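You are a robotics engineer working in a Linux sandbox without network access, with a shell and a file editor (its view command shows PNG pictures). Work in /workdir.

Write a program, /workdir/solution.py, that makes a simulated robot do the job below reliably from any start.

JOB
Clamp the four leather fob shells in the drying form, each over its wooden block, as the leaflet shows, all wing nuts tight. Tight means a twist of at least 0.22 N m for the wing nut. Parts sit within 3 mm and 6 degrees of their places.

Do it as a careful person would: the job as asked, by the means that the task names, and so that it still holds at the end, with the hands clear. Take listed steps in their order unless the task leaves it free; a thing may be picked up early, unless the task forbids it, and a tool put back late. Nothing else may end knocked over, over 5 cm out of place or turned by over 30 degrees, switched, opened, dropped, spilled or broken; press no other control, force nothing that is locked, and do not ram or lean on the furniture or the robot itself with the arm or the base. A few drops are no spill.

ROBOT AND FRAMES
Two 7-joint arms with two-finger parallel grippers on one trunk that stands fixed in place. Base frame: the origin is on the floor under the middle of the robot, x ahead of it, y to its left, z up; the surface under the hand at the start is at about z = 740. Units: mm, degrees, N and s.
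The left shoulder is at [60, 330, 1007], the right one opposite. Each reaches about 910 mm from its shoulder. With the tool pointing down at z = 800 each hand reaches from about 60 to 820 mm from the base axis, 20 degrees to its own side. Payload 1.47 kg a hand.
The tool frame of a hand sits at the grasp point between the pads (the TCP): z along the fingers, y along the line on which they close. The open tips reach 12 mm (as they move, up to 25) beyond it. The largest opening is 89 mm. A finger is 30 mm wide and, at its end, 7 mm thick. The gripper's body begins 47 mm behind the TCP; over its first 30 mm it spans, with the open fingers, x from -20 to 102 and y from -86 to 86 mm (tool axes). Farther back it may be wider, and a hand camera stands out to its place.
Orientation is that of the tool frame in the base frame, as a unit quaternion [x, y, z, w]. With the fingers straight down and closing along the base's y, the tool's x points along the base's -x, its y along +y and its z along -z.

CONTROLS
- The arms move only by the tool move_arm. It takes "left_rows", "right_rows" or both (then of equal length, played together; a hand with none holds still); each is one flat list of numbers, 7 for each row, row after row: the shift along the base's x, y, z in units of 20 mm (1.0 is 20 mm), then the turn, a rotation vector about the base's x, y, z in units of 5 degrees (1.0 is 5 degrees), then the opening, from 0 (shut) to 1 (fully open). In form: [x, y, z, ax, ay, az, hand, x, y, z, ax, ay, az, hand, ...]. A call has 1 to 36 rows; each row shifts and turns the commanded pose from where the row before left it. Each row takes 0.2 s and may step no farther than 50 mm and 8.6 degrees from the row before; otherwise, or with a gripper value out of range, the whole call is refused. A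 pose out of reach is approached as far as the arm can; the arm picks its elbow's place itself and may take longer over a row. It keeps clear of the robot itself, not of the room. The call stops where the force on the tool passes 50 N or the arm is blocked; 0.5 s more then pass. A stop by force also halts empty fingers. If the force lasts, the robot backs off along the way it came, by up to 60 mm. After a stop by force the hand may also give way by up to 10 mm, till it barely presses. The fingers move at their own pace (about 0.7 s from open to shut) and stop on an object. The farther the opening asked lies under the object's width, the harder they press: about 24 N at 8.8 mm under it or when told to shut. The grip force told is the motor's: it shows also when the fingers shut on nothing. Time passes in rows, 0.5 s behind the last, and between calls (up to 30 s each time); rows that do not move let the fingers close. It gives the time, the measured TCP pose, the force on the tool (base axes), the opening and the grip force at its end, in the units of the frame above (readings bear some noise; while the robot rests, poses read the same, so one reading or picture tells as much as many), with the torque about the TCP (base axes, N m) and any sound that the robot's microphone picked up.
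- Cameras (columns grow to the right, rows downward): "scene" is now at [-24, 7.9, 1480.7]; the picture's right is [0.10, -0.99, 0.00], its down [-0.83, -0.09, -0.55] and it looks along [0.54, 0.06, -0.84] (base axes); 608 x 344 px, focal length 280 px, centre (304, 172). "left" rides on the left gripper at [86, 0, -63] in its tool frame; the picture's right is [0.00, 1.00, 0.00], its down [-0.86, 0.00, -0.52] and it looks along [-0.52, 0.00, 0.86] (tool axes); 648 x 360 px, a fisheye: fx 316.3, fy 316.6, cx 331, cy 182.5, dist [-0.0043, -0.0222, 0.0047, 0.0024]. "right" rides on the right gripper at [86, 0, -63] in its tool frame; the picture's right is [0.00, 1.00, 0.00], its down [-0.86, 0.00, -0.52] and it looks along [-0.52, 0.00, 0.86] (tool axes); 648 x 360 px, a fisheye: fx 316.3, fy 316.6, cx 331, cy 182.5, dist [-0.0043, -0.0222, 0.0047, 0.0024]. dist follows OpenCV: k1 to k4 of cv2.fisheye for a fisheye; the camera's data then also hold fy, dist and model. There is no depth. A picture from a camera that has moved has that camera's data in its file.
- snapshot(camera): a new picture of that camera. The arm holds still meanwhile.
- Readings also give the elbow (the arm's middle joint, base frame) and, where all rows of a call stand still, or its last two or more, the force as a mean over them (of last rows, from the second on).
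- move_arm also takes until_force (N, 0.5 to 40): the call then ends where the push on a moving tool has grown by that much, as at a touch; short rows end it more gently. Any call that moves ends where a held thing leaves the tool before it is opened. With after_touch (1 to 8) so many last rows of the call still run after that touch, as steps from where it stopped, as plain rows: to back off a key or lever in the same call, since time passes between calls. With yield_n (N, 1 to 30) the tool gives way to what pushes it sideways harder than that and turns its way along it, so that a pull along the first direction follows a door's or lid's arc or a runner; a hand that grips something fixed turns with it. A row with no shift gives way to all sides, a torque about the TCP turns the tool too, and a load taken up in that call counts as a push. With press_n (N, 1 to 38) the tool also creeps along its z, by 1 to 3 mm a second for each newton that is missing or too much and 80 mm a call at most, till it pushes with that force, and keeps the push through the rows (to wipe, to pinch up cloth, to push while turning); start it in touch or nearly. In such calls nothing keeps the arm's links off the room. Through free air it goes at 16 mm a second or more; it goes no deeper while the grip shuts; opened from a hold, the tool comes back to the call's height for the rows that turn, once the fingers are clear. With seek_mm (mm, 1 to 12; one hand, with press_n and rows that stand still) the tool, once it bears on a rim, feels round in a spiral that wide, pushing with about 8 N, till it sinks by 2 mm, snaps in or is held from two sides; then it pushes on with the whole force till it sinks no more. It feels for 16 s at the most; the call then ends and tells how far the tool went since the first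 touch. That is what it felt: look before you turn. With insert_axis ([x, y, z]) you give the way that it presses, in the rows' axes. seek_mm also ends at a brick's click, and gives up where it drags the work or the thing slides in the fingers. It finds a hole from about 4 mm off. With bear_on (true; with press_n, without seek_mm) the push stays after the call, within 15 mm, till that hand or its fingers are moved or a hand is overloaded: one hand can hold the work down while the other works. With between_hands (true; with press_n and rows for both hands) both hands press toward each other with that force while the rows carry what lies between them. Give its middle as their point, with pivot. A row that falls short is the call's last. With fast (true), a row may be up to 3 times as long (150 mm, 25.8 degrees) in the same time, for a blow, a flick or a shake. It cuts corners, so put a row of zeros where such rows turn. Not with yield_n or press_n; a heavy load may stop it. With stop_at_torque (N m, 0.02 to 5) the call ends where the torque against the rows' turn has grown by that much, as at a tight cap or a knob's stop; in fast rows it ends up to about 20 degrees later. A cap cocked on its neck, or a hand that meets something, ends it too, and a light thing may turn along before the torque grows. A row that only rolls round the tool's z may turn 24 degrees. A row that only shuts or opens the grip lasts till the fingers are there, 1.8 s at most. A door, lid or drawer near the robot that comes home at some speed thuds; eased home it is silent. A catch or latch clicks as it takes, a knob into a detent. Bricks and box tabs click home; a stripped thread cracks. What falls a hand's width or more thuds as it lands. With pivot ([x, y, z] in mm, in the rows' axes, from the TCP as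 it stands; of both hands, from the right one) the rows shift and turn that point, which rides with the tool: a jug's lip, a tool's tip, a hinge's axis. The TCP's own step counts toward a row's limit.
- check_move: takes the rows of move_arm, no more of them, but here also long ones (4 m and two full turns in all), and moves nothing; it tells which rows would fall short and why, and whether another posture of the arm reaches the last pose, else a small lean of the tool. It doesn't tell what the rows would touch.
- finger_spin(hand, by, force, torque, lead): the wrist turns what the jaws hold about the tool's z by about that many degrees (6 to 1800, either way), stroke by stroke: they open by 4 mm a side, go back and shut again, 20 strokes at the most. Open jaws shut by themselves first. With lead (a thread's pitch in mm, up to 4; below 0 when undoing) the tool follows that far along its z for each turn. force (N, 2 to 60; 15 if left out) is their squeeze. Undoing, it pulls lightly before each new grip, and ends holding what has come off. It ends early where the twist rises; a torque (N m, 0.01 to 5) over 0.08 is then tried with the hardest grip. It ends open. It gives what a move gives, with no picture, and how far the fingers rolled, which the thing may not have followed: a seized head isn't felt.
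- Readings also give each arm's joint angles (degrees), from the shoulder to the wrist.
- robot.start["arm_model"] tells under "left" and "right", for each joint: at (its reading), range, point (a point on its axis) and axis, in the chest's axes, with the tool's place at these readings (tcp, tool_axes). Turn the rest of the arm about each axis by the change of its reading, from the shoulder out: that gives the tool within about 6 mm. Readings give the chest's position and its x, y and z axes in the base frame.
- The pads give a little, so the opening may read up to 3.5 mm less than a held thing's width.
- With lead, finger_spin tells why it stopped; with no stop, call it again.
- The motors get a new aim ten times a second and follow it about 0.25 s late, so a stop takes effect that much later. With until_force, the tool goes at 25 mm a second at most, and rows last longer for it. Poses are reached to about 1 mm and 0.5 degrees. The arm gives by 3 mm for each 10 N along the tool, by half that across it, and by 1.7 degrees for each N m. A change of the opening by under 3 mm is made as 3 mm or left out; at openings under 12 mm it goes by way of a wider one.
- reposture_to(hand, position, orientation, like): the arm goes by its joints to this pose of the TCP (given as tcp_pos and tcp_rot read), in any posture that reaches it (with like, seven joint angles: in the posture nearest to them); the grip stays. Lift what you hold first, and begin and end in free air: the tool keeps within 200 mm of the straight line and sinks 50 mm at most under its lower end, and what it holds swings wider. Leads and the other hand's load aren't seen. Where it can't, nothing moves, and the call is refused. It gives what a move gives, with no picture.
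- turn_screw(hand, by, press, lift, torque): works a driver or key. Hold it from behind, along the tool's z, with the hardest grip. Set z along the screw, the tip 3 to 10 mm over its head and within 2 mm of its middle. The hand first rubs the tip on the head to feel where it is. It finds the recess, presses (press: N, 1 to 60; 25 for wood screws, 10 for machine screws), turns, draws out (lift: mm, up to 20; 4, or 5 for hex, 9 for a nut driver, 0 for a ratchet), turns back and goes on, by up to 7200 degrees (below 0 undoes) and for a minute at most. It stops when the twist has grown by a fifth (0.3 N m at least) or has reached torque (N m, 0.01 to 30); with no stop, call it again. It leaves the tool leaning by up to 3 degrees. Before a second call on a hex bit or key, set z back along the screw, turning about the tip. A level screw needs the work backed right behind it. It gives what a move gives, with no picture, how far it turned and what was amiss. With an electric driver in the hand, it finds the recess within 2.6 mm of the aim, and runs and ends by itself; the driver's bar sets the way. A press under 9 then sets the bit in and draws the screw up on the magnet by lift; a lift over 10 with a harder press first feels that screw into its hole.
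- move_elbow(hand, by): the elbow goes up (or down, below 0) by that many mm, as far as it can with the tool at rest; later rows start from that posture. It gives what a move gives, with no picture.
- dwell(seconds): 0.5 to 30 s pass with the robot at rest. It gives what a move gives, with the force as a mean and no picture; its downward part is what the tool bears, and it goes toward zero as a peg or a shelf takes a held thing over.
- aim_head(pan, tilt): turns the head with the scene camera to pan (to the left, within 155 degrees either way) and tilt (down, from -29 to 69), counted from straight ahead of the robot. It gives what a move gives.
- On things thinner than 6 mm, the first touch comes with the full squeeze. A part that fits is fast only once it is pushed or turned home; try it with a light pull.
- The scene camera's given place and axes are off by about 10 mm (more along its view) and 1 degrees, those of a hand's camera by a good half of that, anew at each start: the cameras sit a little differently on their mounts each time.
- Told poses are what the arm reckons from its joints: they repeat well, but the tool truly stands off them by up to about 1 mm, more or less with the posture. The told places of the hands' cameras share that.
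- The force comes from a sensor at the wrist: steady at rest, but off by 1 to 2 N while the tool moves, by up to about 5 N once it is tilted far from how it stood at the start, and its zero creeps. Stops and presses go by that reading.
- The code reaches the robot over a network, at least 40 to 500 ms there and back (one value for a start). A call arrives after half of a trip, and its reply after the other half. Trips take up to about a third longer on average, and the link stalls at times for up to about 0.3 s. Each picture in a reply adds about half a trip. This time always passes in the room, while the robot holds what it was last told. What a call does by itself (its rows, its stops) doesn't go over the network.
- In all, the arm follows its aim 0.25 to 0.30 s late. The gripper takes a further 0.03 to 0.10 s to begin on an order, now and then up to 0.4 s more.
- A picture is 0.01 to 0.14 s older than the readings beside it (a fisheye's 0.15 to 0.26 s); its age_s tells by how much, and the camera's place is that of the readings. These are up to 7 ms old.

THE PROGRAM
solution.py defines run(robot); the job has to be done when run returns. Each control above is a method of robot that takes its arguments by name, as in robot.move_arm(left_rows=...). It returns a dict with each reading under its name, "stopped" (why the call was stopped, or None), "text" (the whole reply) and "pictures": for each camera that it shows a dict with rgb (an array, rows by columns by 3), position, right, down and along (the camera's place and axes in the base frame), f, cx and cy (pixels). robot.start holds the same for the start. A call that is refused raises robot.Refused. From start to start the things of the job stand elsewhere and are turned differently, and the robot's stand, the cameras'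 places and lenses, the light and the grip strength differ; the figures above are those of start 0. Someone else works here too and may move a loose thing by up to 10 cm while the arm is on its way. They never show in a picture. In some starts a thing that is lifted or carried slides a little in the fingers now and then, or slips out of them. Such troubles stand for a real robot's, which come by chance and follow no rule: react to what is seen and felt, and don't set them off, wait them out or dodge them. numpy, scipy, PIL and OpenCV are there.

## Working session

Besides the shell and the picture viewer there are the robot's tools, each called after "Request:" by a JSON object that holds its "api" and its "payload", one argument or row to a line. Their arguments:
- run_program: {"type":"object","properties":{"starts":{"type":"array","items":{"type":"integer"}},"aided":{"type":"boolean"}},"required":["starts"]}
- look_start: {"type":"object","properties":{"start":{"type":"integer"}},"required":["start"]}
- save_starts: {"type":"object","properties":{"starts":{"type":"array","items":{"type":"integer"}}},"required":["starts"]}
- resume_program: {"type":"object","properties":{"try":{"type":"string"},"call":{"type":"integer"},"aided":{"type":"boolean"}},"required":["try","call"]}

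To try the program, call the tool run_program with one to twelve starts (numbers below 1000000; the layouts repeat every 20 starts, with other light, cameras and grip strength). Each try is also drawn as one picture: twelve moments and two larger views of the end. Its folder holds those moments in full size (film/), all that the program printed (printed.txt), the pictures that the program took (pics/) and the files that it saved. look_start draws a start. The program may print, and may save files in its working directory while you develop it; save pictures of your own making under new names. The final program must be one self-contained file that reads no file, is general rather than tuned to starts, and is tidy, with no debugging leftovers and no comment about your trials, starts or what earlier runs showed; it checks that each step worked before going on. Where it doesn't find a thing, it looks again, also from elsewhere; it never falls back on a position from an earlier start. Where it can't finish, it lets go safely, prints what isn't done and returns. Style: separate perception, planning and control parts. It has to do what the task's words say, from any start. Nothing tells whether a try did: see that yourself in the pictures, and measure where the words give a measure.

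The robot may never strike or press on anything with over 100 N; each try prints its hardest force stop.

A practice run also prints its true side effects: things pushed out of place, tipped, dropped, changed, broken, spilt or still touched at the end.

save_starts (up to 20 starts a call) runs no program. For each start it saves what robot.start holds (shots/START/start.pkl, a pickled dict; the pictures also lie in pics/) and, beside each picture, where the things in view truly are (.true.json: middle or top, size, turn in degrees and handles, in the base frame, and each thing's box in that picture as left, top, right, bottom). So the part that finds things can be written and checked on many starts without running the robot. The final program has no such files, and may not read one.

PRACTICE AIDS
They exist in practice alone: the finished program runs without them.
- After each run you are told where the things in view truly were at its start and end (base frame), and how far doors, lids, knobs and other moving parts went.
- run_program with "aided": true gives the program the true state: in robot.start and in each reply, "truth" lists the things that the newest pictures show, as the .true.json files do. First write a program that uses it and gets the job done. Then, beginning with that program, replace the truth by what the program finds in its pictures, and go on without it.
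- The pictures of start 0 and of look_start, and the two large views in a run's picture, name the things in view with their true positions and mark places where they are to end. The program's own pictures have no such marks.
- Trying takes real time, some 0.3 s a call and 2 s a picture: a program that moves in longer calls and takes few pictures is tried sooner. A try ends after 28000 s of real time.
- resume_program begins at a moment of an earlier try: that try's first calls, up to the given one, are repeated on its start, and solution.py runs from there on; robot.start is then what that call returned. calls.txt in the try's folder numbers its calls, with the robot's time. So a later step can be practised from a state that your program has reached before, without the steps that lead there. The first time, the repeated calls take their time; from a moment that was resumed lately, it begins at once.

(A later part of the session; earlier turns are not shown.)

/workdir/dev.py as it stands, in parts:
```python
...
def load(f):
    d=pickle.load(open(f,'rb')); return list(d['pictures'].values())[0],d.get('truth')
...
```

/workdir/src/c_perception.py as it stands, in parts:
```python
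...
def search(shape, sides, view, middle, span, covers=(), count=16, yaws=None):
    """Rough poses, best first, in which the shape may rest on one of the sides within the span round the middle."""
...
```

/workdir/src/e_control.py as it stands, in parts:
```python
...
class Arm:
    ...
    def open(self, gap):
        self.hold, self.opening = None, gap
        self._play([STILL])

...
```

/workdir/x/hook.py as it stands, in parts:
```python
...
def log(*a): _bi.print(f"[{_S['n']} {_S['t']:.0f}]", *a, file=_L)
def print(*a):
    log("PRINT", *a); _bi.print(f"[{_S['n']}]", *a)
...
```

```bash
cd /workdir; cat x/hook.py; cat lib.py; cat mk.sh
```

```text
# ---- development logger ----
import time as _time, traceback as _tb, pickle as _pk, builtins as _bi
np.set_printoptions(precision=1, suppress=True, linewidth=250)
_S = dict(t=0.0, n=0, truth=None, t0=_time.time(), job=None)
_L = open("log.txt", "w", buffering=1)
def log(*a): _bi.print(f"[{_S['n']} {_S['t']:.0f}]", *a, file=_L)
def print(*a):
    log("PRINT", *a); _bi.print(f"[{_S['n']}]", *a)
def _p(T): return f"{T[:3,3]} yaw {azimuth(T[:3,0]):.1f} tilt {tilt(T):.1f}"
def _s(s): return "None" if s is None else f"{s.shape.name} c{s.centre} yaw {azimuth(s.pose[:3,0]):.1f} tilt {tilt(s.pose):.1f} q{s.quality:.2f} d{s.detail:.2f} v{s.visible:.2f}"
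def _true(c):
    if not _S["truth"]: return ""
    t = min(_S["truth"], key=lambda t: norm(np.array(t["centre"]) - c)); return f" TRUE {t['name']} {t['centre']} yaw {t['yaw']} tilt {t['tilt']}"
class _Robot:
    def __init__(s, r): s._r = r; s.start = r.start; s.Refused = r.Refused
    def __getattr__(s, name):
        f = getattr(s._r, name)
        def call(**a):
            if _time.time() - _S["t0"] > _S.get("limit", 9000): raise TimeoutError("development time limit")
            r = f(**a); _S["n"] += 1; _S["t"] = r.get("time_s", _S["t"])
            if name == "snapshot": _S["truth"] = r.get("truth"); log("   . snapshot", a["camera"]); return r
            side = "left" if "left_rows" in a or a.get("hand") == "left" else "right"; k = side + "_"
            T = pose(r[k + "tcp_pos"], Rotation.from_quat(r[k + "tcp_rot"]).as_matrix())
            o = {x: y for x, y in a.items() if not x.endswith("rows") and x not in ("insert_axis", "position", "orientation", "like")}
            log("   .", name[:9], side[0], len(a.get(k + "rows", [])) // 7, o or "", T[:3, 3], f"tw {twist_of(side,T):.1f} ln {180-tilt(T):.1f} gap {r[k+'finger_gap']} F", r[k + "ft_force"], "T", r[k + "ft_torque"], "q7", r[k + "joint angles"][6], (r["stopped"] or "")[:110], *[f"{x}={y}" for x, y in r.items() if "sound" in x or "went" in x or "micro" in x])
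            return r
        return call
def _wrap(owner, name, before=None, after=None):
    f = getattr(owner, name) if not isinstance(owner, dict) else owner[name]
    def g(*a, **k):
        if before: before(*a, **k)
        try: r = f(*a, **k)
        except Setback as e:
            if not getattr(e, "seen", 0): e.seen = 1; log("SETBACK in", name, e)
            raise
        if after: after(r, *a, **k)
        return r
    if isinstance(owner, dict): owner[name] = g
    else: setattr(owner, name, g)
_G = globals(); _last = {}
_wrap(_G, "fit_thoroughly", after=lambda r, *a, **k: _last.__setitem__("fit", r))
_wrap(_G, "fit", after=lambda r, *a, **k: _last.__setitem__("fit", r))
_wrap(_G, "identify", after=lambda r, p, v: log("identify", _s(p), "->", _s(r), _true((r or p).centre)))
_wrap(_G, "fit_held", after=lambda r, s, g, v: log("held", difference(r.pose, g), f"q{r.quality:.2f} d{r.detail:.2f} v{r.visible:.2f}", s.centre(v.tool @ r.pose), _true(s.centre(v.tool @ r.pose))))
_wrap(_G, "find_stud", after=lambda r, *a: log("stud", r, f"q{_last['fit'].quality:.2f} v{_last['fit'].visible:.2f}"))
_wrap(_G, "calibrate", after=lambda r, v, *a: log("calibrate", _s(r), difference(v[0].optics.correction, np.eye(4)).round(2).tolist(), _true(r.centre)))
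_wrap(_G, "spot", after=lambda r, *a, **k: log("spot", "; ".join(f"{s.shape.name} {s.centre.round()} t{tilt(s.pose):.0f} m{s.merit:.2f}" for s in r)))
_wrap(_G, "plan_pull", after=lambda r, *a: log("pull", r))
_wrap(Workplace, "track_form", before=lambda j, *a, **k: _last.__setitem__("b", j.world.base), after=lambda r, j, *a, **k: log("form", r, difference(j.world.base, _last["b"])[[0, 1, 2, 5]], _p(j.world.base), f"q{_last['fit'].quality:.2f} v{_last['fit'].visible:.2f}"))
_wrap(Workplace, "touch", after=lambda r, *a: log("touch", r))
_wrap(Job, "choose_grasp", after=lambda g, *a: log("grasp", g.side, g.tool[:3, 3], f"tw {twist_of(g.side,g.tool):.0f} ln {180-tilt(g.tool):.0f} w {g.hold.width:.1f}/{g.opening:.0f} cost {g.cost:.1f} det {g.detours}"))
_wrap(Job, "home_of", after=lambda r, j, s, p: apart(inverse(j.world.base) @ s.pose, p.pose) < 15 and log("home", r is not None, s.shape.name, difference(inverse(j.world.base) @ s.pose, p.shape.twin_nearest(p.pose, inverse(j.world.base) @ s.pose)), f"m{s.merit:.2f}", _true(s.centre)))
_wrap(Job, "lower", after=lambda r, j, p, h: log("lower", r, difference(j.arm.pose @ j.arm.hold.grip, h)))
_wrap(Job, "sight_nut", after=lambda r, j, p: log("nut", _p(j.world.fitted[p]), f"q{_last['fit'].quality:.2f}", carry(inverse(j.arm.pose), (j.world.base @ j.world.fitted[p])[:3, 3]), _true(NUT.centre(j.world.base @ j.world.fitted[p]))))
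_wrap(Job, "stroke", after=lambda r, *a: log("stroke %.0f %s" % r))
_wrap(Job, "screw", after=lambda r, *a: log("screwed %.0f" % r))
for _n in ("install", "screw", "tighten", "put_down", "recover", "review", "take", "insert", "examine", "draw_base_near", "withdraw"):
    _wrap(Job, _n, before=lambda j, *a, _n=_n: log("==", _n, *[f"{x.shape.name} {x.pose[:2,3]}" if isinstance(x, Place) else x for x in a if isinstance(x, (Place, float))], f"real {_time.time()-_S['t0']:.0f}"))
_wrap(Workplace, "survey", before=lambda j, t, *a, **k: log("== survey", t))
_wrap(Arm, 'follow', after=lambda r, a, poses, within=3: (lambda d: (norm(d[:3]) > 1 or norm(d[3:]) > .7) and log('miss', d))(difference(poses[-1], a.pose)))
_look = Arm.look
def _look2(s):
    before = s.pose; v = _look(s); d = difference(v.tool, before)
    if norm(d[:3]) > .9 or norm(d[3:]) > .2: log("bias", d.round(2).tolist())
    _pk.dump(dict(gap=s.gap, correction=s.optics.correction, hold=s.hold and (s.hold.shape.name, s.hold.grip), base=_S["job"].world.base), open(f"look{_S['n']}.pk", "wb"))
    return v
Arm.look = _look2
_init = Job.__init__
def _init2(s, r): _init(s, r); _S["job"] = s
Job.__init__ = _init2
_run = run
def run(robot):
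    try: _run(_Robot(robot))
    except Exception:
        log(_tb.format_exc()); _bi.print(_tb.format_exc()[-900:])
    log("END real", _time.time() - _S["t0"])
import pickle,json,glob,os,sys,time
for f in sorted(glob.glob('/workdir/src/[a-f]_*.py')): exec(compile(open(f).read(),f,'exec'))
def loadp(f):
    d=pickle.load(open(f,'rb')); return list(d['pictures'].values())[0]
def save(n,im): cv2.imwrite('/workdir/v/'+n+'.png',np.ascontiguousarray(im[...,::-1]) if im.ndim==3 else im)
def draw(view,items,sc=1.5,mask=False,im=None):
    im=np.clip(view.rgb,0,255).astype(np.uint8) if im is None else im
    im=cv2.resize((255*(im/255.)**.8).astype(np.uint8),None,fx=sc,fy=sc,interpolation=cv2.INTER_CUBIC)
    if mask:
        m=cv2.resize(view.hidden(),None,fx=sc,fy=sc)>.5; im[cv2.Canny(m.astype(np.uint8)*255,50,100)>0]=(255,0,0)
    for sh,T in items:
        P,n,K=contour(sh,T,view); uv=view.project(carry(T,P))
        for u in uv:
            x,y=np.round((u+.5)*sc-.5).astype(int)
            if 0<=x<im.shape[1] and 0<=y<im.shape[0]: im[y:y+1+(sc>2),x:x+1+(sc>2)]=(0,255,255)
    return im
np.set_printoptions(precision=2,suppress=True,linewidth=200)
def truth_of(s):
    T={}
    for f in glob.glob(f'/workdir/shots/{s}/pics/*.true.json'):
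        d=json.load(open(f))
        for t in (d if isinstance(d,list) else d['things']): T[(t['name'],tuple(t['centre']))]=t
    return list(T.values())
def load_view(f,optics):
    d=pickle.load(open(f,'rb')); p=list(d['pictures'].values())[0]
    if 'correction' in d and np.abs(d['correction']-np.eye(4)).max()>0: optics.correction=d['correction']
    return View(p,optics,d.get('gap'))
def views_of(s,side,names):
    o=Optics(); return [load_view(f'/workdir/runs/009_start{s}/{side}_{n}.pkl',o) for n in names]
_optics={}
def run_view(run,n):
    """View for snapshot call n of a run folder, with the optics' mat colour learnt from the earlier pictures."""
    d=f'/workdir/runs/{run}'
    looks=sorted(int(os.path.basename(f)[4:-3]) for f in glob.glob(d+'/look*.pk'))
    pics=sorted(f for f in glob.glob(d+'/pics/*.png') if 'scene' not in f and '/000_' not in f)
    def pic(f):
        p=json.load(open(f[:-4]+'.json')); p['rgb']=cv2.imread(f)[...,::-1].copy(); return p
    f=pics[looks.index(n)]; side=f.split('_')[-1][:-4]
    if (run,side) not in _optics:
        o=_optics[run,side]=Optics()
        for g in [g for g in pics if side in os.path.basename(g)][:14]: View(pic(g),o)
    o=copy.copy(_optics[run,side]); o.mat_samples=list(o.mat_samples)
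    m=pickle.load(open(f'{d}/look{n}.pk','rb')); o.correction=m['correction']
    v=View(pic(f),o,m['gap']); v.meta=m; v.raw=pic(f)['rgb']; return v
def crop(view,items,centre,half=55,sc=4):
    u=view.project(np.array(centre,float)); im=draw(view,items,sc,im=getattr(view,'raw',None))
    im=cv2.copyMakeBorder(im,half*sc,half*sc,half*sc,half*sc,cv2.BORDER_CONSTANT)
    x,y=np.clip(np.round(u*sc).astype(int),0,np.array(view.size)*sc); return im[y:y+2*half*sc,x:x+2*half*sc]
def grid(ims,cols):
    ims=list(ims)+[np.zeros_like(ims[0])]*(-len(ims)%cols)
    return np.vstack([np.hstack(ims[i:i+cols]) for i in range(0,len(ims),cols)])
#!/bin/bash
# ./mk.sh            -> final program;  ./mk.sh x/hook.py ... -> with development parts
cd /workdir; cat src/[a-f]_*.py "$@" > solution.py; python3 -m py_compile solution.py && wc -l solution.py
```

```bash
cd /workdir/runs; cat 013_start111/log.txt | cut -c1-260; cat 013_start111/printed.txt | tail; ls 013_start111 013_start111/pics; grep -v "^\[[0-9]* [0-9]*\]    \." 013_start100/log.txt | tail -75 | cut -c1-250
```

```text
[1 4]    . reposture l 0 {'hand': 'left'} [422.7 499.6 980. ] tw 0.1 ln 0.2 gap 88.8 F [0.1, 0.1, -0.1] T [-0.01, 0.0, -0.01] q7 0.1 
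[2 7]    . reposture r 0 {'hand': 'right'} [ 458.4 -365.   979.7] tw -0.3 ln 0.0 gap 88.8 F [0.1, 0.0, 0.2] T [0.01, 0.01, 0.0] q7 -0.5 
[3 9]    . aim_head r 0 {'pan': 0, 'tilt': 52} [ 458.4 -364.9  979.6] tw -0.2 ln 0.0 gap 88.8 F [-0.1, 0.3, 0.1] T [-0.04, -0.01, 0.0] q7 -0.5 
[4 9]    . snapshot scene
[5 15]    . move_arm r 12  [328.5  81.4 874.3] tw -99.4 ln 10.1 gap 88.8 F [-0.2, -0.2, 0.2] T [0.05, -0.03, 0.0] q7 120.5 
[6 15]    . snapshot right
[6 15] bias [0.74, -0.91, -0.28, 0.07, 0.06, -0.11]
[7 20]    . move_arm r 12  [315.9 184.  867.7] tw -28.2 ln 5.2 gap 88.8 F [-0.1, 0.0, -0.2] T [0.0, -0.02, 0.0] q7 47.2 
[7 20] miss [ 0.1  0.4  0.9 -0.3 -0.4  0. ]
[8 20]    . snapshot right
[9 27]    . move_arm r 18  [305.6 -15.2 871.5] tw 73.5 ln 25.3 gap 88.8 F [0.1, 0.2, -0.1] T [-0.02, 0.03, 0.03] q7 -50.3 
[9 27] miss [ 1.1  1.  -1.  -0.4 -0.1  0.2]
[10 27]    . snapshot right
[11 32]    . move_arm r 8  [289.2  77.4 872.2] tw 108.5 ln 4.6 gap 88.8 F [0.3, 0.0, 0.0] T [0.01, 0.03, 0.0] q7 -73.6 
[11 32] miss [-0.6  0.1  0.9  0.1  0.3 -0. ]
[12 32]    . snapshot right
[12 32] calibrate frame c[298.9  84.1 758.9] yaw 91.7 tilt 0.0 q0.92 d1.00 v1.00 [0.91, -8.64, -8.06, 0.41, 0.1, 0.67]  TRUE clamp frame [298.0, 84.0, 759.0] yaw -88.0 tilt 0
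[13 37]    . move_arm r 11  [301.  -16.7 788.4] tw 60.2 ln 0.1 gap 0.0 F [0.0, -0.1, 0.0] T [0.02, 0.0, 0.0] q7 -20.3 
[14 39]    . move_arm r 8 {'until_force': 4} [301.5 -15.4 774.2] tw 60.1 ln 0.1 gap 0.0 F [-0.9, -2.4, 7.0] T [-0.11, -0.02, 0.01] q7 -19.1 stopped in row 7 (right hand): the force on the tool changed by as much as was asked; the commanded pose now l
[15 40]    . move_arm r 2 {'press_n': 4} [301.5 -15.4 774.2] tw 60.1 ln 0.2 gap 0.0 F [-1.0, -2.0, 5.8] T [-0.06, -0.04, -0.01] q7 -19.0 
[16 41]    . move_arm r 3  [301.6 -15.8 792. ] tw 60.1 ln 0.1 gap 0.0 F [-0.1, 0.1, 0.0] T [0.0, -0.01, 0.0] q7 -20.9 
[16 41] miss [-0.1  0.4  2.2 -0.1 -0.1 -0. ]
[16 41] touch 749.7322537364178
[16 41] calibrate frame c[298.9  84.1 758.7] yaw 91.7 tilt 0.0 q0.92 d1.00 v1.00 [0.93, -8.74, -7.9, 0.4, 0.09, 0.67]  TRUE clamp frame [298.0, 84.0, 759.0] yaw -88.0 tilt 0
[17 44]    . move_arm r 9  [497.9  50.5 923.8] tw 71.2 ln 14.8 gap 88.8 F [0.1, 0.3, -0.1] T [-0.02, 0.01, 0.01] q7 -48.3 
[18 44]    . snapshot right
[18 44] bias [-0.25, 0.29, -0.55, -0.0, -0.19, -0.08]
[18 44] form True [-28.9  -0.1  -2.7  -0.3] [471.6  45.1 754.3] yaw -94.5 tilt 0.0 q0.91 v0.98
[18 44] == survey [400.1 -99.8 754.3]
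[19 54]    . move_arm r 23  [ 405.  -107.5  965.2] tw -92.6 ln 18.2 gap 88.8 F [-0.2, -0.4, 0.1] T [0.07, -0.04, 0.01] q7 118.4 
[19 54] miss [-0.1 -1.   0.2  0.3 -0.1 -0.1]
[20 54]    . snapshot right
[20 54] bias [0.28, -0.02, 0.24, -0.03, 0.18, 0.1]
[20 54] spot washer [ 412. -191.  748.] t3 m0.91; wing nut [ 355. -126.  748.] t91 m0.89; washer [ 347. -191.  748.] t5 m0.88; washer [ 478. -191.  748.] t2 m0.87; washer [ 281. -191.  747.] t6 m0.86; wing nut [273. -92. 748.] t93 m0.82; wing nut [ 349. -260. 
[20 54] == survey [ 388.4 -249.3  754.3]
[21 59]    . move_arm r 6  [ 388.1 -259.5  965.1] tw -102.4 ln 17.6 gap 88.8 F [-0.2, -0.5, 0.0] T [0.07, -0.04, 0.0] q7 138.8 
[22 59]    . snapshot right
[22 59] spot washer [ 414. -187.  748.] t4 m0.94; washer [ 480. -186.  746.] t5 m0.89; wing nut [ 356. -128.  751.] t91 m0.82; wing nut [ 349. -260.  754.] t8 m0.79; wing nut [ 414. -260.  754.] t4 m0.77
[22 59] == survey [ 376.6 -398.9  754.3]
[23 65]    . move_arm r 5  [ 384.7 -298.8  965. ] tw -95.1 ln 17.8 gap 88.8 F [0.1, -0.5, 0.3] T [0.08, 0.01, -0.01] q7 133.7 stopped in row 3 (right hand): the arm was blocked (forearm on something outside); the commanded pose is now t
[23 65] SETBACK in follow the right arm fell short (stopped in row 3 (right hand): the arm was blocked (forearm on something outside); the commanded pose is now the measured one)
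[24 68]    . move_arm r 13  [ 392.8 -303.8  965.8] tw -85.9 ln 17.0 gap 88.8 F [-0.3, -0.6, -0.1] T [0.07, -0.05, 0.01] q7 124.5 stopped in row 3 (right hand): the arm was blocked; the commanded pose is now the measured one
[24 68] SETBACK in follow the right arm fell short (stopped in row 3 (right hand): the arm was blocked; the commanded pose is now the measured one)
[24 68] PRINT Stopping, as the right arm fell short (stopped in row 3 (right hand): the arm was blocked; the commanded pose is now the measured one).
[24 68] == withdraw real 147
[25 71]    . move_arm r 11  [ 401.6 -310.9  967.9] tw -76.3 ln 16.4 gap 88.8 F [-0.1, -1.0, -0.2] T [0.12, -0.03, 0.0] q7 114.5 stopped in row 3 (right hand): the arm was blocked (forearm on something outside); the commanded pose is now t
[25 71] SETBACK in follow the right arm fell short (stopped in row 3 (right hand): the arm was blocked (forearm on something outside); the commanded pose is now the measured one)
[25 71] PRINT The hands may not be clear, as the right arm fell short (stopped in row 3 (right hand): the arm was blocked (forearm on something outside); the commanded pose is now the measured one).
[25 71] PRINT Not done: 4 of 4 blocks not fitted.
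[25 71] PRINT Not done: 4 of 4 shells not fitted.
[25 71] PRINT Not done: 1 of 1 frame not fitted.
[25 71] PRINT Not done: 4 of 4 washers not fitted.
[25 71] PRINT Not done: 4 of 4 wing nuts not fitted.
[25 71] PRINT Not done: 4 of 4 wing nuts not tightened.
[25 71] END real 150.74765849113464
[24] Stopping, as the right arm fell short (stopped in row 3 (right hand): the arm was blocked; the commanded pose is now the measured one).
[25] The hands may not be clear, as the right arm fell short (stopped in row 3 (right hand): the arm was blocked (forearm on something outside); the commanded pose is now the measured one).
[25] Not done: 4 of 4 blocks not fitted.
[25] Not done: 4 of 4 shells not fitted.
[25] Not done: 1 of 1 frame not fitted.
[25] Not done: 4 of 4 washers not fitted.
[25] Not done: 4 of 4 wing nuts not fitted.
[25] Not done: 4 of 4 wing nuts not tightened.
013_start111:
calls.txt
film
film.png
log.txt
look10.pk
look12.pk
look18.pk
look20.pk
look22.pk
look6.pk
look8.pk
pics
printed.txt
solution.py

013_start111/pics:
000_left.json
000_left.png
000_right.json
000_right.png
000_scene.json
000_scene.png
005_scene.json
005_scene.png
008_right.json
008_right.png
011_right.json
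011_right.png
014_right.json
014_right.png
016_right.json
016_right.png
024_right.json
024_right.png
027_right.json
027_right.png
030_right.json
030_right.png
[370 624] identify wing nut c[ 600.2 -289.4  745.1] yaw -40.1 tilt 91.1 q0.94 d0.80 v1.00 -> wing nut c[ 601.1 -291.2  748.1] yaw -37.8 tilt 89.5 q0.76 d0.80 v1.00  TRUE brass washer [580.0, -154.0, 771.0] yaw 102.0 tilt 0
[370 624] grasp right [ 604.3 -293.7  764. ] tw 48 ln 14 w 38.0/54 cost 162.9 det 1
[370 624] == take real 1326
[374 634] SETBACK in take the fingers closed to 0 mm, not 38 mm
[374 634] PRINT Trying again, as the fingers closed to 0 mm, not 38 mm.
[374 634] == recover wing nut [108.  45.] real 1334
[376 637] miss [ 4.7 -1.7  8.3 -0.  -0.5 -0. ]
[376 637] == survey [ 608.9 -295.7  779.1]
[378 642] spot wing nut [ 462. -359.  756.] t2 m0.81; wing nut [ 602. -287.  742.] t91 m0.80; wing nut [ 414. -462.  746.] t92 m0.78
[378 642] == examine wing nut [108.  45.] real 1344
[378 642] grasp right [ 605.1 -301.9  759.6] tw -80 ln 0 w 22.3/38 cost 193.9 det 3
[380 644] bias [0.69, -0.18, 0.83, 0.03, -0.04, 0.14]
[382 646] identify wing nut c[ 601.8 -287.2  742. ] yaw -76.7 tilt 91.4 q0.87 d0.80 v1.00 -> wing nut c[ 602.  -289.5  749.1] yaw -77.5 tilt 90.6 q0.66 d0.80 v1.00  TRUE brass washer [580.0, -154.0, 771.0] yaw 102.0 tilt 0
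[382 646] grasp right [ 605.2 -304.1  766.5] tw -80 ln 0 w 22.1/38 cost 190.3 det 3
[382 646] == take real 1354
[385 653] SETBACK in take the fingers closed to 16 mm, not 22 mm
[385 653] PRINT Trying again, as the fingers closed to 16 mm, not 22 mm.
[385 653] == recover wing nut [108.  45.] real 1361
[387 656] == survey [ 605.2 -304.2  766.4]
[389 658] spot wing nut [ 463. -360.  757.] t1 m0.82; wing nut [ 415. -463.  748.] t92 m0.78; wing nut [ 607. -288.  742.] t91 m0.78; wing nut [ 406. -361.  754.] t178 m0.70
[389 658] == examine wing nut [108.  45.] real 1367
[389 658] grasp right [ 617.2 -287.8  758.6] tw -28 ln 14 w 38.0/54 cost 98.0 det 1
[393 663] identify wing nut c[ 607.4 -287.9  742.5] yaw -114.0 tilt 90.9 q0.85 d0.80 v1.00 -> wing nut c[ 607.8 -290.6  748.5] yaw -114.4 tilt 87.0 q0.72 d0.80 v1.00  TRUE brass washer [580.0, -154.0, 771.0] yaw 102.0 tilt 0
[393 663] grasp right [ 617.8 -290.5  763.8] tw -28 ln 15 w 38.0/54 cost 75.0 det 1
[393 663] == take real 1376
[396 671] miss [ 0.3  1.   0.4  0.1 -0.   0.1]
[397 672] SETBACK in take the fingers closed to 20 mm, not 38 mm
[397 672] PRINT Trying again, as the fingers closed to 20 mm, not 38 mm.
[397 672] == recover wing nut [108.  45.] real 1385
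[399 675] == survey [ 619.9 -289.3  773.7]
[401 678] spot wing nut [ 619. -297.  745.] t119 m0.84; wing nut [ 462. -360.  756.] t2 m0.83; wing nut [ 415. -463.  748.] t92 m0.76
[401 678] == examine wing nut [108.  45.] real 1393
[401 678] grasp right [ 625.1 -303.1  766.7] tw -54 ln 30 w 38.0/54 cost 83.4 det 1
[402 681] miss [ 0.1 -1.2  0.4 -0.1 -0.1 -0.1]
[405 682] identify wing nut c[ 619.2 -297.3  744.8] yaw -141.6 tilt 118.6 q0.91 d0.80 v1.00 -> wing nut c[ 619.2 -298.5  748.1] yaw -141.9 tilt 123.3 q0.74 d0.80 v1.00  TRUE brass washer [580.0, -154.0, 771.0] yaw 102.0 tilt 0
[405 682] grasp right [ 624.5 -304.8  769.6] tw -54 ln 30 w 38.0/54 cost 80.3 det 1
[405 682] == take real 1400
[409 692] == put_down wing nut [108.  45.] real 1409
[410 694] SETBACK in follow the wing nut slipped out of the fingers
[410 694] PRINT Trying again, as the wing nut slipped out of the fingers.
[410 694] == recover wing nut [108.  45.] real 1414
[412 697] miss [0.6 0.4 0.8 0.  0.  0. ]
[412 697] == survey [ 653.2 -374.   816.3]
[414 699] spot wing nut [ 673. -326.  746.] t90 m0.86; wing nut [ 461. -359.  755.] t2 m0.84; wing nut [ 679. -350.  753.] t152 m0.49
[414 699] == examine wing nut [108.  45.] real 1420
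[414 699] grasp right [ 678.7 -340.4  763. ] tw -66 ln 0 w 22.0/38 cost 191.3 det 3
[418 703] identify wing nut c[ 672.8 -326.5  745.6] yaw -66.8 tilt 90.3 q0.93 d0.80 v1.00 -> wing nut c[ 672.5 -328.   748.5] yaw -66.3 tilt 91.2 q0.81 d0.80 v1.00  TRUE brass washer [580.0, -154.0, 771.0] yaw 102.0 tilt 0
[418 703] grasp right [ 682.2 -328.   764.7] tw 23 ln 13 w 38.0/54 cost 184.7 det 1
[418 703] == take real 1427
[422 713] SETBACK in take the fingers closed to 26 mm, not 38 mm
[422 713] PRINT Trying again, as the fingers closed to 26 mm, not 38 mm.
[422 713] == recover wing nut [108.  45.] real 1436
[424 716] miss [ 1.6  0.3  4.7  0.  -0.6  0. ]
[424 716] == survey [ 685.  -328.4  775.8]
[426 721] spot wing nut [ 678. -334.  747.] t89 m0.86
[426 721] == examine wing nut [108.  45.] real 1446
[426 721] grasp right [ 686.4 -332.7  763.2] tw 20 ln 5 w 38.0/54 cost 62.9 det 1
[427 726] miss [ 0.2  0.7  0.9  0.  -0.4 -0.1]
[428 726] bias [0.26, 0.37, 0.86, 0.05, -0.09, 0.05]
[430 727] identify wing nut c[ 677.5 -334.4  747. ] yaw -69.8 tilt 88.8 q0.94 d0.80 v1.00 -> wing nut c[ 678.  -335.5  748.5] yaw -68.0 tilt 88.5 q0.78 d0.80 v1.00  TRUE brass washer [580.0, -154.0, 771.0] yaw 102.0 tilt 0
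[430 727] grasp right [ 687.8 -336.   764.1] tw 23 ln 15 w 38.0/54 cost 94.5 det 1
[430 727] == take real 1456
[434 736] SETBACK in take the fingers closed to 26 mm, not 38 mm
[434 736] PRINT Trying again, as the fingers closed to 26 mm, not 38 mm.
[434 736] == recover wing nut [108.  45.] real 1464
[436 739] miss [ 0.8 -0.1  2.9  0.   0.   0. ]
[436 739] == survey [ 689.3 -337.2  774.9]
[437 744] miss [-0.3  1.1 -0.5 -0.2  0.   0. ]
[438 744] spot wing nut [ 681. -342.  748.] t89 m0.86
[438 744] PRINT Stopping, as a wing nut could not be fitted.
[438 744] == withdraw real 1474
[439 748] miss [ 0.5 -0.5  1.1 -0.1 -0.3 -0.1]
[439 748] PRINT Not done: 4 of 4 wing nuts not fitted.
[439 748] PRINT Not done: 4 of 4 wing nuts not tightened.
[439 748] END real 1477.1498522758484
```

```bash
cd /workdir/runs; head -c 1500 013_start111/calls.txt; echo; sed -n 22,26p 013_start111/calls.txt | cut -c1-400; cat 013_start111/pics/030_right.json | head -40; python3 -c "
import pickle
d=pickle.load(open('/workdir/shots/0/start.pkl','rb'))
print(d.keys()); print(d['arm_model']['right'])"; cat ../kin_test.py | head -60
```

```text
1 3.6 s reposture_to
2 7.4 s reposture_to
3 8.9 s aim_head
4 9.1 s snapshot
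5 14.8 s move_arm
6 15.0 s snapshot
7 20.0 s move_arm
8 20.2 s snapshot
9 27.2 s move_arm
10 27.3 s snapshot
11 31.5 s move_arm
12 31.6 s snapshot
13 36.7 s move_arm
14 38.9 s move_arm
15 40.0 s move_arm
16 41.3 s move_arm
17 43.9 s move_arm
18 44.1 s snapshot
19 53.7 s move_arm
20 53.9 s snapshot
21 59.3 s move_arm
22 59.5 s snapshot
23 65.0 s move_arm
24 67.9 s move_arm
25 71.2 s move_arm

22 59.5 s snapshot
23 65.0 s move_arm
24 67.9 s move_arm
25 71.2 s move_arm
{"position": [388.5, -322.9, 1050.9], "right": [-1.0, 0.0061, -0.0024], "down": [0.0053, 0.972, 0.2347], "along": [0.0036, 0.2347, -0.9721], "f": 316.3, "cx": 331.0, "cy": 182.5, "fy": 316.6, "dist": [-0.0043, -0.0222, 0.0047, 0.0024], "model": "fisheye", "age_s": 0.208}dict_keys(['stopped', 'text', 'time_s', 'left_tcp_pos', 'left_tcp_rot', 'left_ft_force', 'left_ft_torque', 'left_finger_gap', 'left_grip_force', 'left_joint angles', 'left_elbow', 'right_tcp_pos', 'right_tcp_rot', 'right_ft_force', 'right_ft_torque', 'right_finger_gap', 'right_grip_force', 'right_joint angles', 'right_elbow', 'chest position', 'chest axes', 'head pan, tilt', 'pictures', 'arm_model'])
{'at': [81.16, -33.16, -45.45, 115.88, -22.96, 88.87, -138.8], 'range': [[-175.0, 175.0], [-116.0, 118.0], [-175.0, 175.0], [-3.0, 181.0], [-175.0, 175.0], [-95.0, 178.0], [-175.0, 175.0]], 'point': [[60.0, -330.0, 0.0], [60.0, -330.0, 0.0], [35.4, -488.4, 245.3], [77.1, -463.6, 265.4], [355.5, -259.5, 329.9], [355.5, -259.5, 329.9], [412.6, -209.4, 232.9]], 'axis': [[0.0, 0.0, 1.0], [-0.9881, 0.1536, 0.0], [-0.084, -0.5405, 0.8372], [-0.6016, 0.6973, 0.3898], [0.7514, 0.6595, -0.0201], [-0.6597, 0.7516, -0.0003], [-0.0001, -0.0005, -1.0]], 'slides': [False, False, False, False, False, False, False], 'tcp': [412.6, -209.5, 83.1], 'tool_axes': [[-1.0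, -0.0013, 0.0001], [-0.0013, 1.0, -0.0005], [-0.0001, -0.0005, -1.0]]}
import pickle, numpy as np
from scipy.spatial.transform import Rotation as Rot
for s in [0,1,5,13]:
    d=pickle.load(open(f'shots/{s}/start.pkl','rb'))
    m=d['arm_model']['left']; P=np.array(m['point']); A=np.array(m['axis'])
    print(s,'upper',np.linalg.norm(P[3]-P[1]),'fore',np.linalg.norm(P[5]-P[3]),'wrist',np.array(m['tcp'])-P[5], m['range'])
    for c in ['left','right','scene']:
        p=d['pictures'][c]
        if c!='scene':
            R=Rot.from_quat(d[c+'_tcp_rot']).as_matrix(); t=np.array(d[c+'_tcp_pos'])
            print('  ',c,(R.T@(p['position']-t)).round(1),(R.T@p['along']).round(4),(R.T@p['right']).round(4),p['f'],p['fy'],p['cx'],p['cy'],p['dist'],p['rgb'].shape)
        else: print('  ',c,p['f'],p['rgb'].shape)
import json
for s in range(20):
    T={}
    for c in ['scene','left','right']:
        for t in json.load(open(f'shots/{s}/pics/000_{c}.true.json'))['things']:
            T[(t['name'],tuple(t['centre']))]=t
    b=[t for t in T.values() if 'base' in t['name']][0]
    a=np.radians(b['yaw']); R=np.array([[np.cos(a),-np.sin(a)],[np.sin(a),np.cos(a)]]); c=np.array(b['centre'][:2])
    def dd(p): return '%3.0f/%3.0f'%(np.linalg.norm(p-[60,330]),np.linalg.norm(p-[60,-330]))
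    print(s,'studs',[dd(c+R@[i*110,j*40]) for i in(-1,1) for j in(-1,1)],'seats',[dd(c+R@[i*46,j*33]) for i in(-1,1) for j in(-1,1)],'mid',dd(c),'far part',max(np.linalg.norm(np.array(t['centre'][:2])-[60,330]) for t in T.values() if 'oval' in t['name'] or 'squ' in t['name']).round())
```

View /workdir/runs/013_start111/film.png

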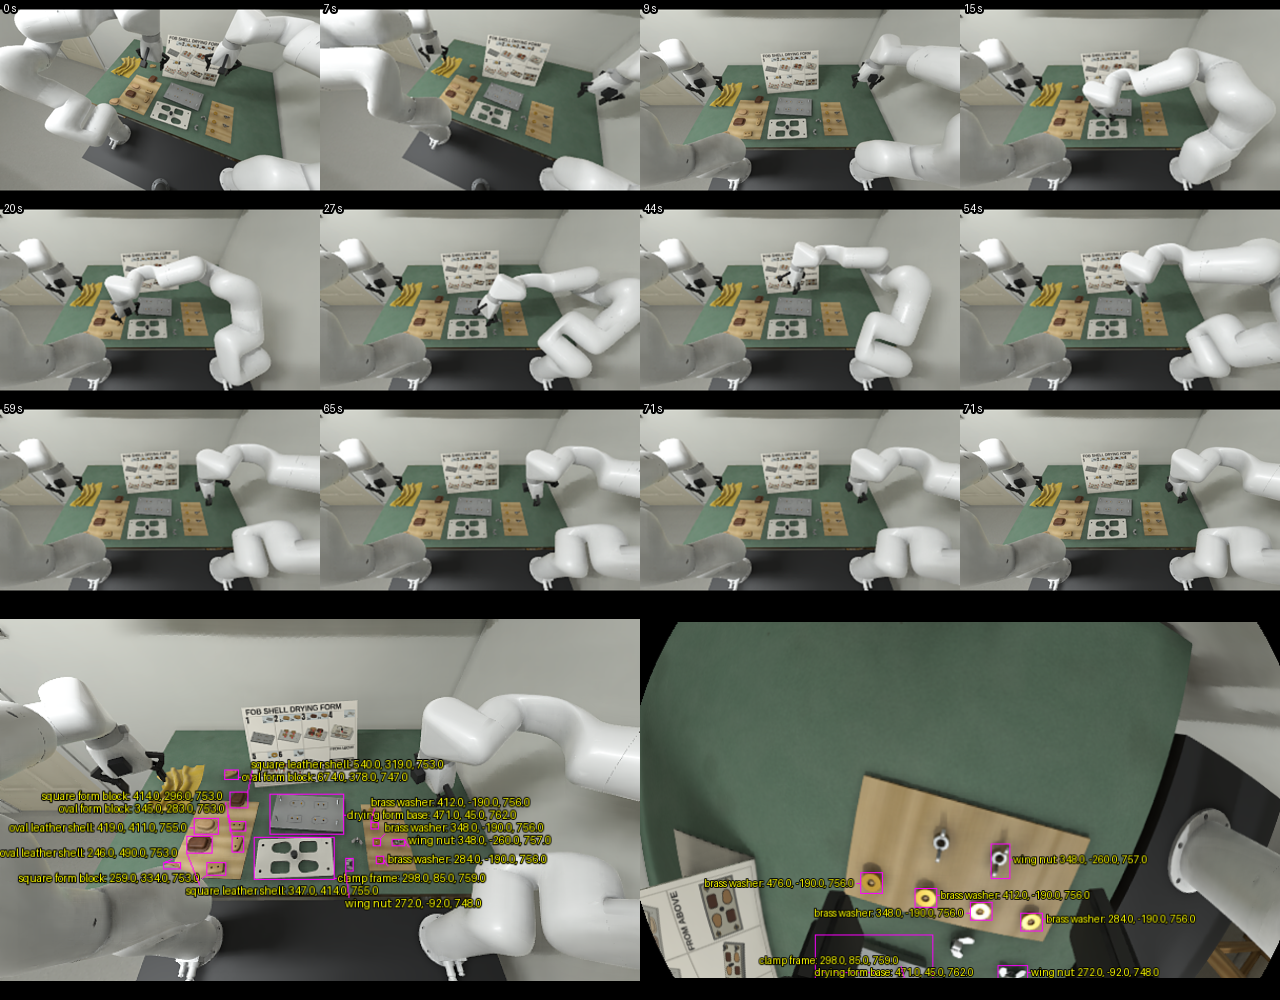

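```bash
cd /workdir/runs; python3 - <<'E'
import re,numpy as np
for s in (100,102,103,107,109):
    out=[]
    for l in open(f'013_start{s}/log.txt'):
        m=re.search(r'^\[(\d+) \d+\]    \. move_arm ([lr]) (\d+) .*tw (-?[\d.]+) ln ([\d.]+).* q7 (-?[\d.]+)',l)
        if m and float(m[5])<6 and int(m[3])>4: out.append((int(m[1]),m[2],round(float(m[4])),round(float(m[6])+float(m[4]))))
    print(s,' '.join(f'{a}{b}:{c}/{d}' for a,b,c,d in out[::3][:70]))
E
grep -n -B12 -A6 "forearm" 013_start102/log.txt | head -40 | cut -c1-220; grep -n -B6 -A3 "blocked" 013_start103/log.txt | head -30 | cut -c1-260
```

```text
100 7r:-28/22 14r:60/40 32l:108/224 46l:-9/-20 57l:-53/-105 67l:-71/-144 73l:-55/-111 79l:43/83 93l:118/224 119l:-88/-180 128l:124/241 138l:124/239 147l:125/244 157l:66/149 165l:-63/-135 175l:-89/-179 185l:-60/-128 194l:-44/-92 201l:-56/-118 209r:-40/43 225r:-53/36 239r:-16/32 260r:-20/44 268r:-23/45 280r:-16/32 293r:33/43 307r:20/26 319r:45/39 355r:53/30 387r:-80/20 415r:-64/14
102 7r:-28/21 18r:60/-29 34l:-27/-54 41l:60/142 66l:-45/-61 79l:-48/-115 88l:-73/-116 99l:-54/-132 129l:76/157 139l:-44/-69 149l:-99/-185 156l:-48/-77 182l:-105/-212 190l:-50/-88 203l:-19/-62 211l:-42/-71 220l:-49/-79 236l:-45/-72 251l:-27/-54 260l:-43/-67 276l:-38/-57 287r:-42/-21 299r:-13/-15 319r:7/25 329r:6/26 341r:110/35 350r:-70/19 357r:110/35 366r:-70/20 373r:110/36 382r:-47/22 398r:-5/-15 409r:-16/24 423r:90/30 431r:-90/16 439r:90/31 447r:-90/16 455r:90/31 463r:-90/17 471r:91/30 483r:19/24 489r:-28/37 516r:27/26 524r:69/30 535r:3/33
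103 7r:-28/16 14r:60/34 32l:108/222 46l:15/31 60l:124/245 70l:121/239 78l:-15/-28 89l:-66/-123 99l:-18/-34 111l:-64/-120 120l:-98/-193 132l:121/245 142l:-60/-107 153l:-101/-212 161l:114/236 171l:82/165 182l:115/243 194l:-43/-82 200l:-62/-114 211l:0/-2 220r:-86/8 230r:-76/1 245r:-75/8 260r:-29/12 266l:55/129 281l:47/105 291r:-4/7 301r:5/9 311r:91/17 319r:-90/2 327r:90/17 335r:-91/1 343r:89/18 351r:-90/2 360r:-45/5 369r:-16/9 377r:0/-1 384l:-90/-161 391l:90/187 400l:-90/-160 407l:91/186 416l:-90/-160 423l:90/185 432l:-90/-161 440l:-76/-137 447r:-100/3 481r:-129/8 515r:-130/7 539r:-79/11 557r:151/0
107 7r:-28/16 14r:60/33 32l:108/223 46l:78/157 58l:118/238 68l:101/201 76l:115/232 87l:117/229 96l:-70/-129 104r:-78/16 113r:44/18 122l:78/162 130l:-63/-108 144l:-64/-113 155l:38/68 182l:109/225 198l:131/266 204l:112/231 213l:0/4 226r:30/20 234l:-35/-63 248l:-46/-91 261l:-56/-102 272l:-76/-140 279l:-78/-149 288r:5/10 299r:0/19 312r:90/25 320r:-90/11 328r:90/25 336r:-90/10 344r:90/25 352r:-90/10 361r:-40/13 368l:-21/-25 389r:-93/12 401r:-20/16 409r:0/-12 416l:-90/-162 423l:91/186 432l:-90/-162 439l:90/182 448l:-90/-163 455l:91/185 464l:-90/-164 473l:108/220 481l:95/195 499l:-90/-159 506l:91/186 515l:-90/-159 522l:90/185 531l:-90/-159 538l:91/185 547l:-20/-25 552r:-108/15 564r:0/6 573l:-19/-28 592l:110/218 600l:-70/-124 608l:110/218 616l:-70/-125 624l:110/218 632l:-70/-127 640l:111/220 648l:-16/-22 656r:-40/-4 664r:90/6 672r:-91/-9 682r:-63/-6 685l:36/80
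109 7r:-28/18 14r:60/38 32l:108/216 46l:106/219 54l:-50/-78 62l:16/38 73l:-54/-87 86l:118/252 94l:23/27 105l:-58/-102 116l:76/156 124l:-50/-89 134l:59/119 141l:-54/-93 151l:29/50 158l:119/255 168l:74/146 176l:122/262 188l:-41/-81 194l:-56/-102 205l:0/-3 220r:-84/8 229r:-49/-5 238l:-35/-64 255l:-34/-61 269l:46/101 283l:83/168 294l:55/120 307r:-9/2 320r:-5/3 331r:3/4 344r:-5/4 355r:3/6 367r:0/-2 387l:-90/-164 394l:90/183 403l:-90/-164 410l:90/182 419l:-90/-164 426l:90/181 438l:3/14 445r:-7/2 455r:-14/8 468r:-90/4 476r:90/17 484r:-90/4 492r:90/16 500r:-90/4 508r:90/18 516r:-88/4 521l:-27/-61 533r:-20/-1 545r:-27/4 557r:90/12 566r:-90/-1 573r:90/12 582r:-90/-1 589r:89/14 598r:-90/-1 606r:-90/-1 621r:-9/8 630r:-59/-4 642r:-61/-7 672r:-8/-5 713r:0/6 720l:-90/-169 727l:90/177 736l:-90/-170 743l:90/177 752l:-90/-172
1-[1 4]    . reposture l 0 {'hand': 'left'} [458.7 295.1 980. ] tw -0.0 ln 0.3 gap 88.8 F [0.0, 0.0, 0.1] T [-0.02, 0.01, 0.0] q7 0.3 
2-[2 8]    . reposture r 0 {'hand': 'right'} [ 458.7 -365.3  979.7] tw 0.1 ln 0.1 gap 88.8 F [-0.2, 0.0, 0.3] T [0.0, -0.02, 0.0] q7 -0.1 
3-[3 9]    . aim_head r 0 {'pan': 0, 'tilt': 52} [ 458.6 -365.3  979.9] tw 0.2 ln 0.1 gap 88.8 F [0.2, 0.0, 0.0] T [0.0, 0.02, -0.01] q7 -0.2 
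4-[4 9]    . snapshot scene
5-[5 13]    . move_arm r 12  [280.3  45.  872.2] tw -99.6 ln 10.2 gap 88.8 F [0.2, 0.0, -0.1] T [0.01, 0.01, 0.0] q7 116.5 
6-[6 13]    . snapshot right
7-[6 13] bias [0.5, 0.75, -0.0, 0.03, -0.09, -0.11]
8-[7 18]    . move_arm r 11  [306.3 138.6 868.1] tw -28.0 ln 5.4 gap 88.8 F [0.1, 0.0, 0.1] T [-0.01, 0.01, 0.0] q7 48.6 
9-[8 18]    . snapshot right
10:[9 24]    . move_arm r 10  [293.6 -36.4 869.8] tw 37.2 ln 22.6 gap 88.8 F [0.1, 0.0, 0.1] T [0.02, 0.02, 0.01] q7 -10.5 stopped in row 10 (right hand): the arm was blocked (forearm on something outside); the commanded
11:[9 24] SETBACK in follow the right arm fell short (stopped in row 10 (right hand): the arm was blocked (forearm on something outside); the commanded pose is now the measured one)
12-[10 28]    . move_arm r 18  [286.7  41.5 872.7] tw -99.6 ln 10.0 gap 88.8 F [0.3, 0.0, 0.0] T [0.0, 0.04, 0.0] q7 109.5 
13-[11 28]    . snapshot right
14-[12 33]    . move_arm r 11  [306.6 138.9 869. ] tw -28.0 ln 4.9 gap 88.8 F [0.0, -0.1, 0.1] T [0.01, 0.0, 0.0] q7 16.5 
15-[13 33]    . snapshot right
16-[14 38]    . move_arm r 10  [293.  -55.3 870.9] tw 43.0 ln 24.7 gap 88.8 F [0.0, 0.2, 0.0] T [0.0, 0.0, 0.0] q7 -48.5 
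17-[14 38] miss [ 0.5  1.1 -0.5  0.2  0.2 -0. ]
--
831-[481 798] nut [-107.9  -45.9   17.4] yaw 64.9 tilt 0.0 q0.69 [-0.5  0.8 33.9]  TRUE wing nut [419.0, 133.0, 784.0] yaw -19.0 tilt 0
832-[482 800]    . move_arm r 1  [418.4 134.1 806.9] tw 19.0 ln 0.2 gap 62.8 F [0.2, -0.4, 0.2] T [0.06, 0.04, 0.0] q7 6.8 
833-[483 801]    . move_arm r 5  [418.3 134.  851.8] tw 19.0 ln 0.2 gap 62.8 F [0.0, -0.4, 0.3] T [0.05, 0.0, 0.0] q7 5.4 
834-[483 801] screwed 1944
835-[483 801] == install wing nut [108. -45.] real 2673
836-[483 801] == examine wing nut [108. -45.] real 2673
837-[483 801] grasp right [ 397.7 -349.3  762.2] tw -26 ln 2 w 38.0/54 cost 194.3 det 3
838-[484 806]    . move_arm r 22  [ 357.1 -332.2  823.2] tw -9.4 ln 0.5 gap 88.8 F [0.1, -0.3, 0.3] T [0.03, 0.01, 0.01] q7 40.4 stopped in row 17 (right hand): the arm was blocked; the commanded pose is now the measured
839-[484 806] SETBACK in follow the right arm fell short (stopped in row 17 (right hand): the arm was blocked; the commanded pose is now the measured one)
840-[484 806] PRINT Trying again, as the right arm fell short (stopped in row 17 (right hand): the arm was blocked; the commanded pose is now the measured one).
841-[484 806] == recover wing nut [108. -45.] real 2677
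842-[485 806]    . move_arm r 1  [ 356.8 -332.   823. ] tw -9.5 ln 0.5 gap 88.8 F [0.1, -0.2, 0.2] T [0.03, 0.01, 0.01] q7 40.5 
843:[486 809]    . move_arm r 5  [ 351.6 -329.5  831.9] tw -8.8 ln 1.0 gap 88.8 F [0.2, -0.4, 0.6] T [0.05, 0.02, 0.0] q7 38.8 stopped in row 3 (right hand): the arm was blocked (forearm on something outside); the comman
844:[486 809] SETBACK in follow the right arm fell short (stopped in row 3 (right hand): the arm was blocked (forearm on something outside); the commanded pose is now the measured one)
845-[486 809] == survey [ 357.4 -331.5  823. ]
846-[487 812]    . move_arm r 12  [ 357.2 -327.7  907.7] tw -90.4 ln 18.1 gap 88.8 F [0.1, -0.3, 0.1] T [0.02, 0.01, 0.0] q7 125.6 
847-[487 812] miss [-0.1 -1.2  0.2  0.1 -0.2 -0. ]
848-[488 812]    . snapshot right
849-[488 812] spot wing nut [ 391. -343.  745.] t91 m0.86
850-[488 812] == examine wing nut [108. -45.] real 2686
851-[488 812] grasp right [ 398.8 -347.5  761.8] tw -26 ln 1 w 38.0/54 cost 193.2 det 3
852:[489 817]    . move_arm r 10  [ 345.3 -392.7  828.9] tw -28.3 ln 3.9 gap 88.8 F [0.2, -0.2, 0.4] T [0.02, 0.05, 0.01] q7 64.9 stopped in row 8 (right hand): the arm was blocked (forearm on something outside); the com
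784-[445 763] == take real 2414
785-[446 767]    . move_arm r 4  [ 661.7 -313.6  785.7] tw -100.6 ln 0.5 gap 53.9 F [0.6, -0.1, 0.3] T [0.03, 0.08, 0.01] q7 103.2 
786-[447 769]    . move_arm r 8 {'until_force': 5} [ 662.1 -313.7  763.3] tw -100.1 ln 0.2 gap 53.9 F [0.4, -0.1, 0.3] T [0.02, 0.05, 0.01] q7 103.3 
787-[448 771]    . move_arm r 1  [ 662.1 -313.6  763.8] tw -100.1 ln 0.2 gap 37.7 F [0.4, 0.0, 0.5] T [0.01, 0.06, 0.01] q7 103.3 
788-[449 772]    . move_arm r 3  [ 661.5 -313.5  788.7] tw -100.1 ln 0.2 gap 37.7 F [0.3, 0.1, -0.1] T [-0.02, 0.03, 0.01] q7 103.0 
789-[449 772] == put_down wing nut [108. -45.] real 2423
790:[450 781]    . move_arm r 36  [ 726.8 -183.2  810.5] tw 60.7 ln 54.7 gap 37.7 F [0.6, 0.1, -0.4] T [0.03, 0.04, 0.04] q7 -77.6 stopped in row 36 (right hand): the arm was blocked; the commanded pose is now the measured one
791:[450 781] SETBACK in follow the right arm fell short (stopped in row 36 (right hand): the arm was blocked; the commanded pose is now the measured one)
792:[450 781] PRINT Trying again, as the right arm fell short (stopped in row 36 (right hand): the arm was blocked; the commanded pose is now the measured one).
793-[450 781] == recover wing nut [108. -45.] real 2436
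794:[451 782]    . move_arm r 3  [ 726.5 -182.9  818.7] tw 60.4 ln 54.6 gap 37.7 F [0.5, -0.3, -0.5] T [0.07, 0.03, 0.04] q7 -76.9 stopped in row 3 (right hand): the arm was blocked; the commanded pose is now the measured one
795:[451 782] SETBACK in follow the right arm fell short (stopped in row 3 (right hand): the arm was blocked; the commanded pose is now the measured one)
796-[452 783]    . move_arm r 1  [ 726.4 -182.9  818.3] tw 60.5 ln 54.5 gap 48.7 F [0.4, -0.3, -0.3] T [0.08, 0.02, 0.03] q7 -76.9 
797-[453 785]    . move_arm r 5  [ 725.1 -179.3  863.8] tw 60.6 ln 54.5 gap 48.7 F [0.6, -0.2, -0.1] T [0.04, 0.05, 0.04] q7 -74.4 
798-[453 785] miss [ 1.3 -3.6 -0.5 -0.1 -0.1 -0.4]
799-[453 785] == survey [ 727.6 -183.   818.5]
800:[454 786]    . move_arm r 26  [ 724.7 -180.   862.8] tw 60.4 ln 53.9 gap 88.7 F [0.9, -0.2, 0.1] T [0.01, 0.08, 0.09] q7 -73.9 stopped in row 2 (right hand): the arm was blocked; the commanded pose is now the measured one
801:[454 786] SETBACK in follow the right arm fell short (stopped in row 2 (right hand): the arm was blocked; the commanded pose is now the measured one)
802-[454 786] == survey [ 792.3 -246.5  755.9]
803-[455 792]    . move_arm r 28  [ 750.2 -224.   959.3] tw -38.7 ln 33.0 gap 88.7 F [0.4, -0.3, 0.2] T [0.1, 0.01, 0.0] q7 71.3 
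804-[455 792] miss [-0.7  1.6  1.  -0.1 -0.  -0. ]
```

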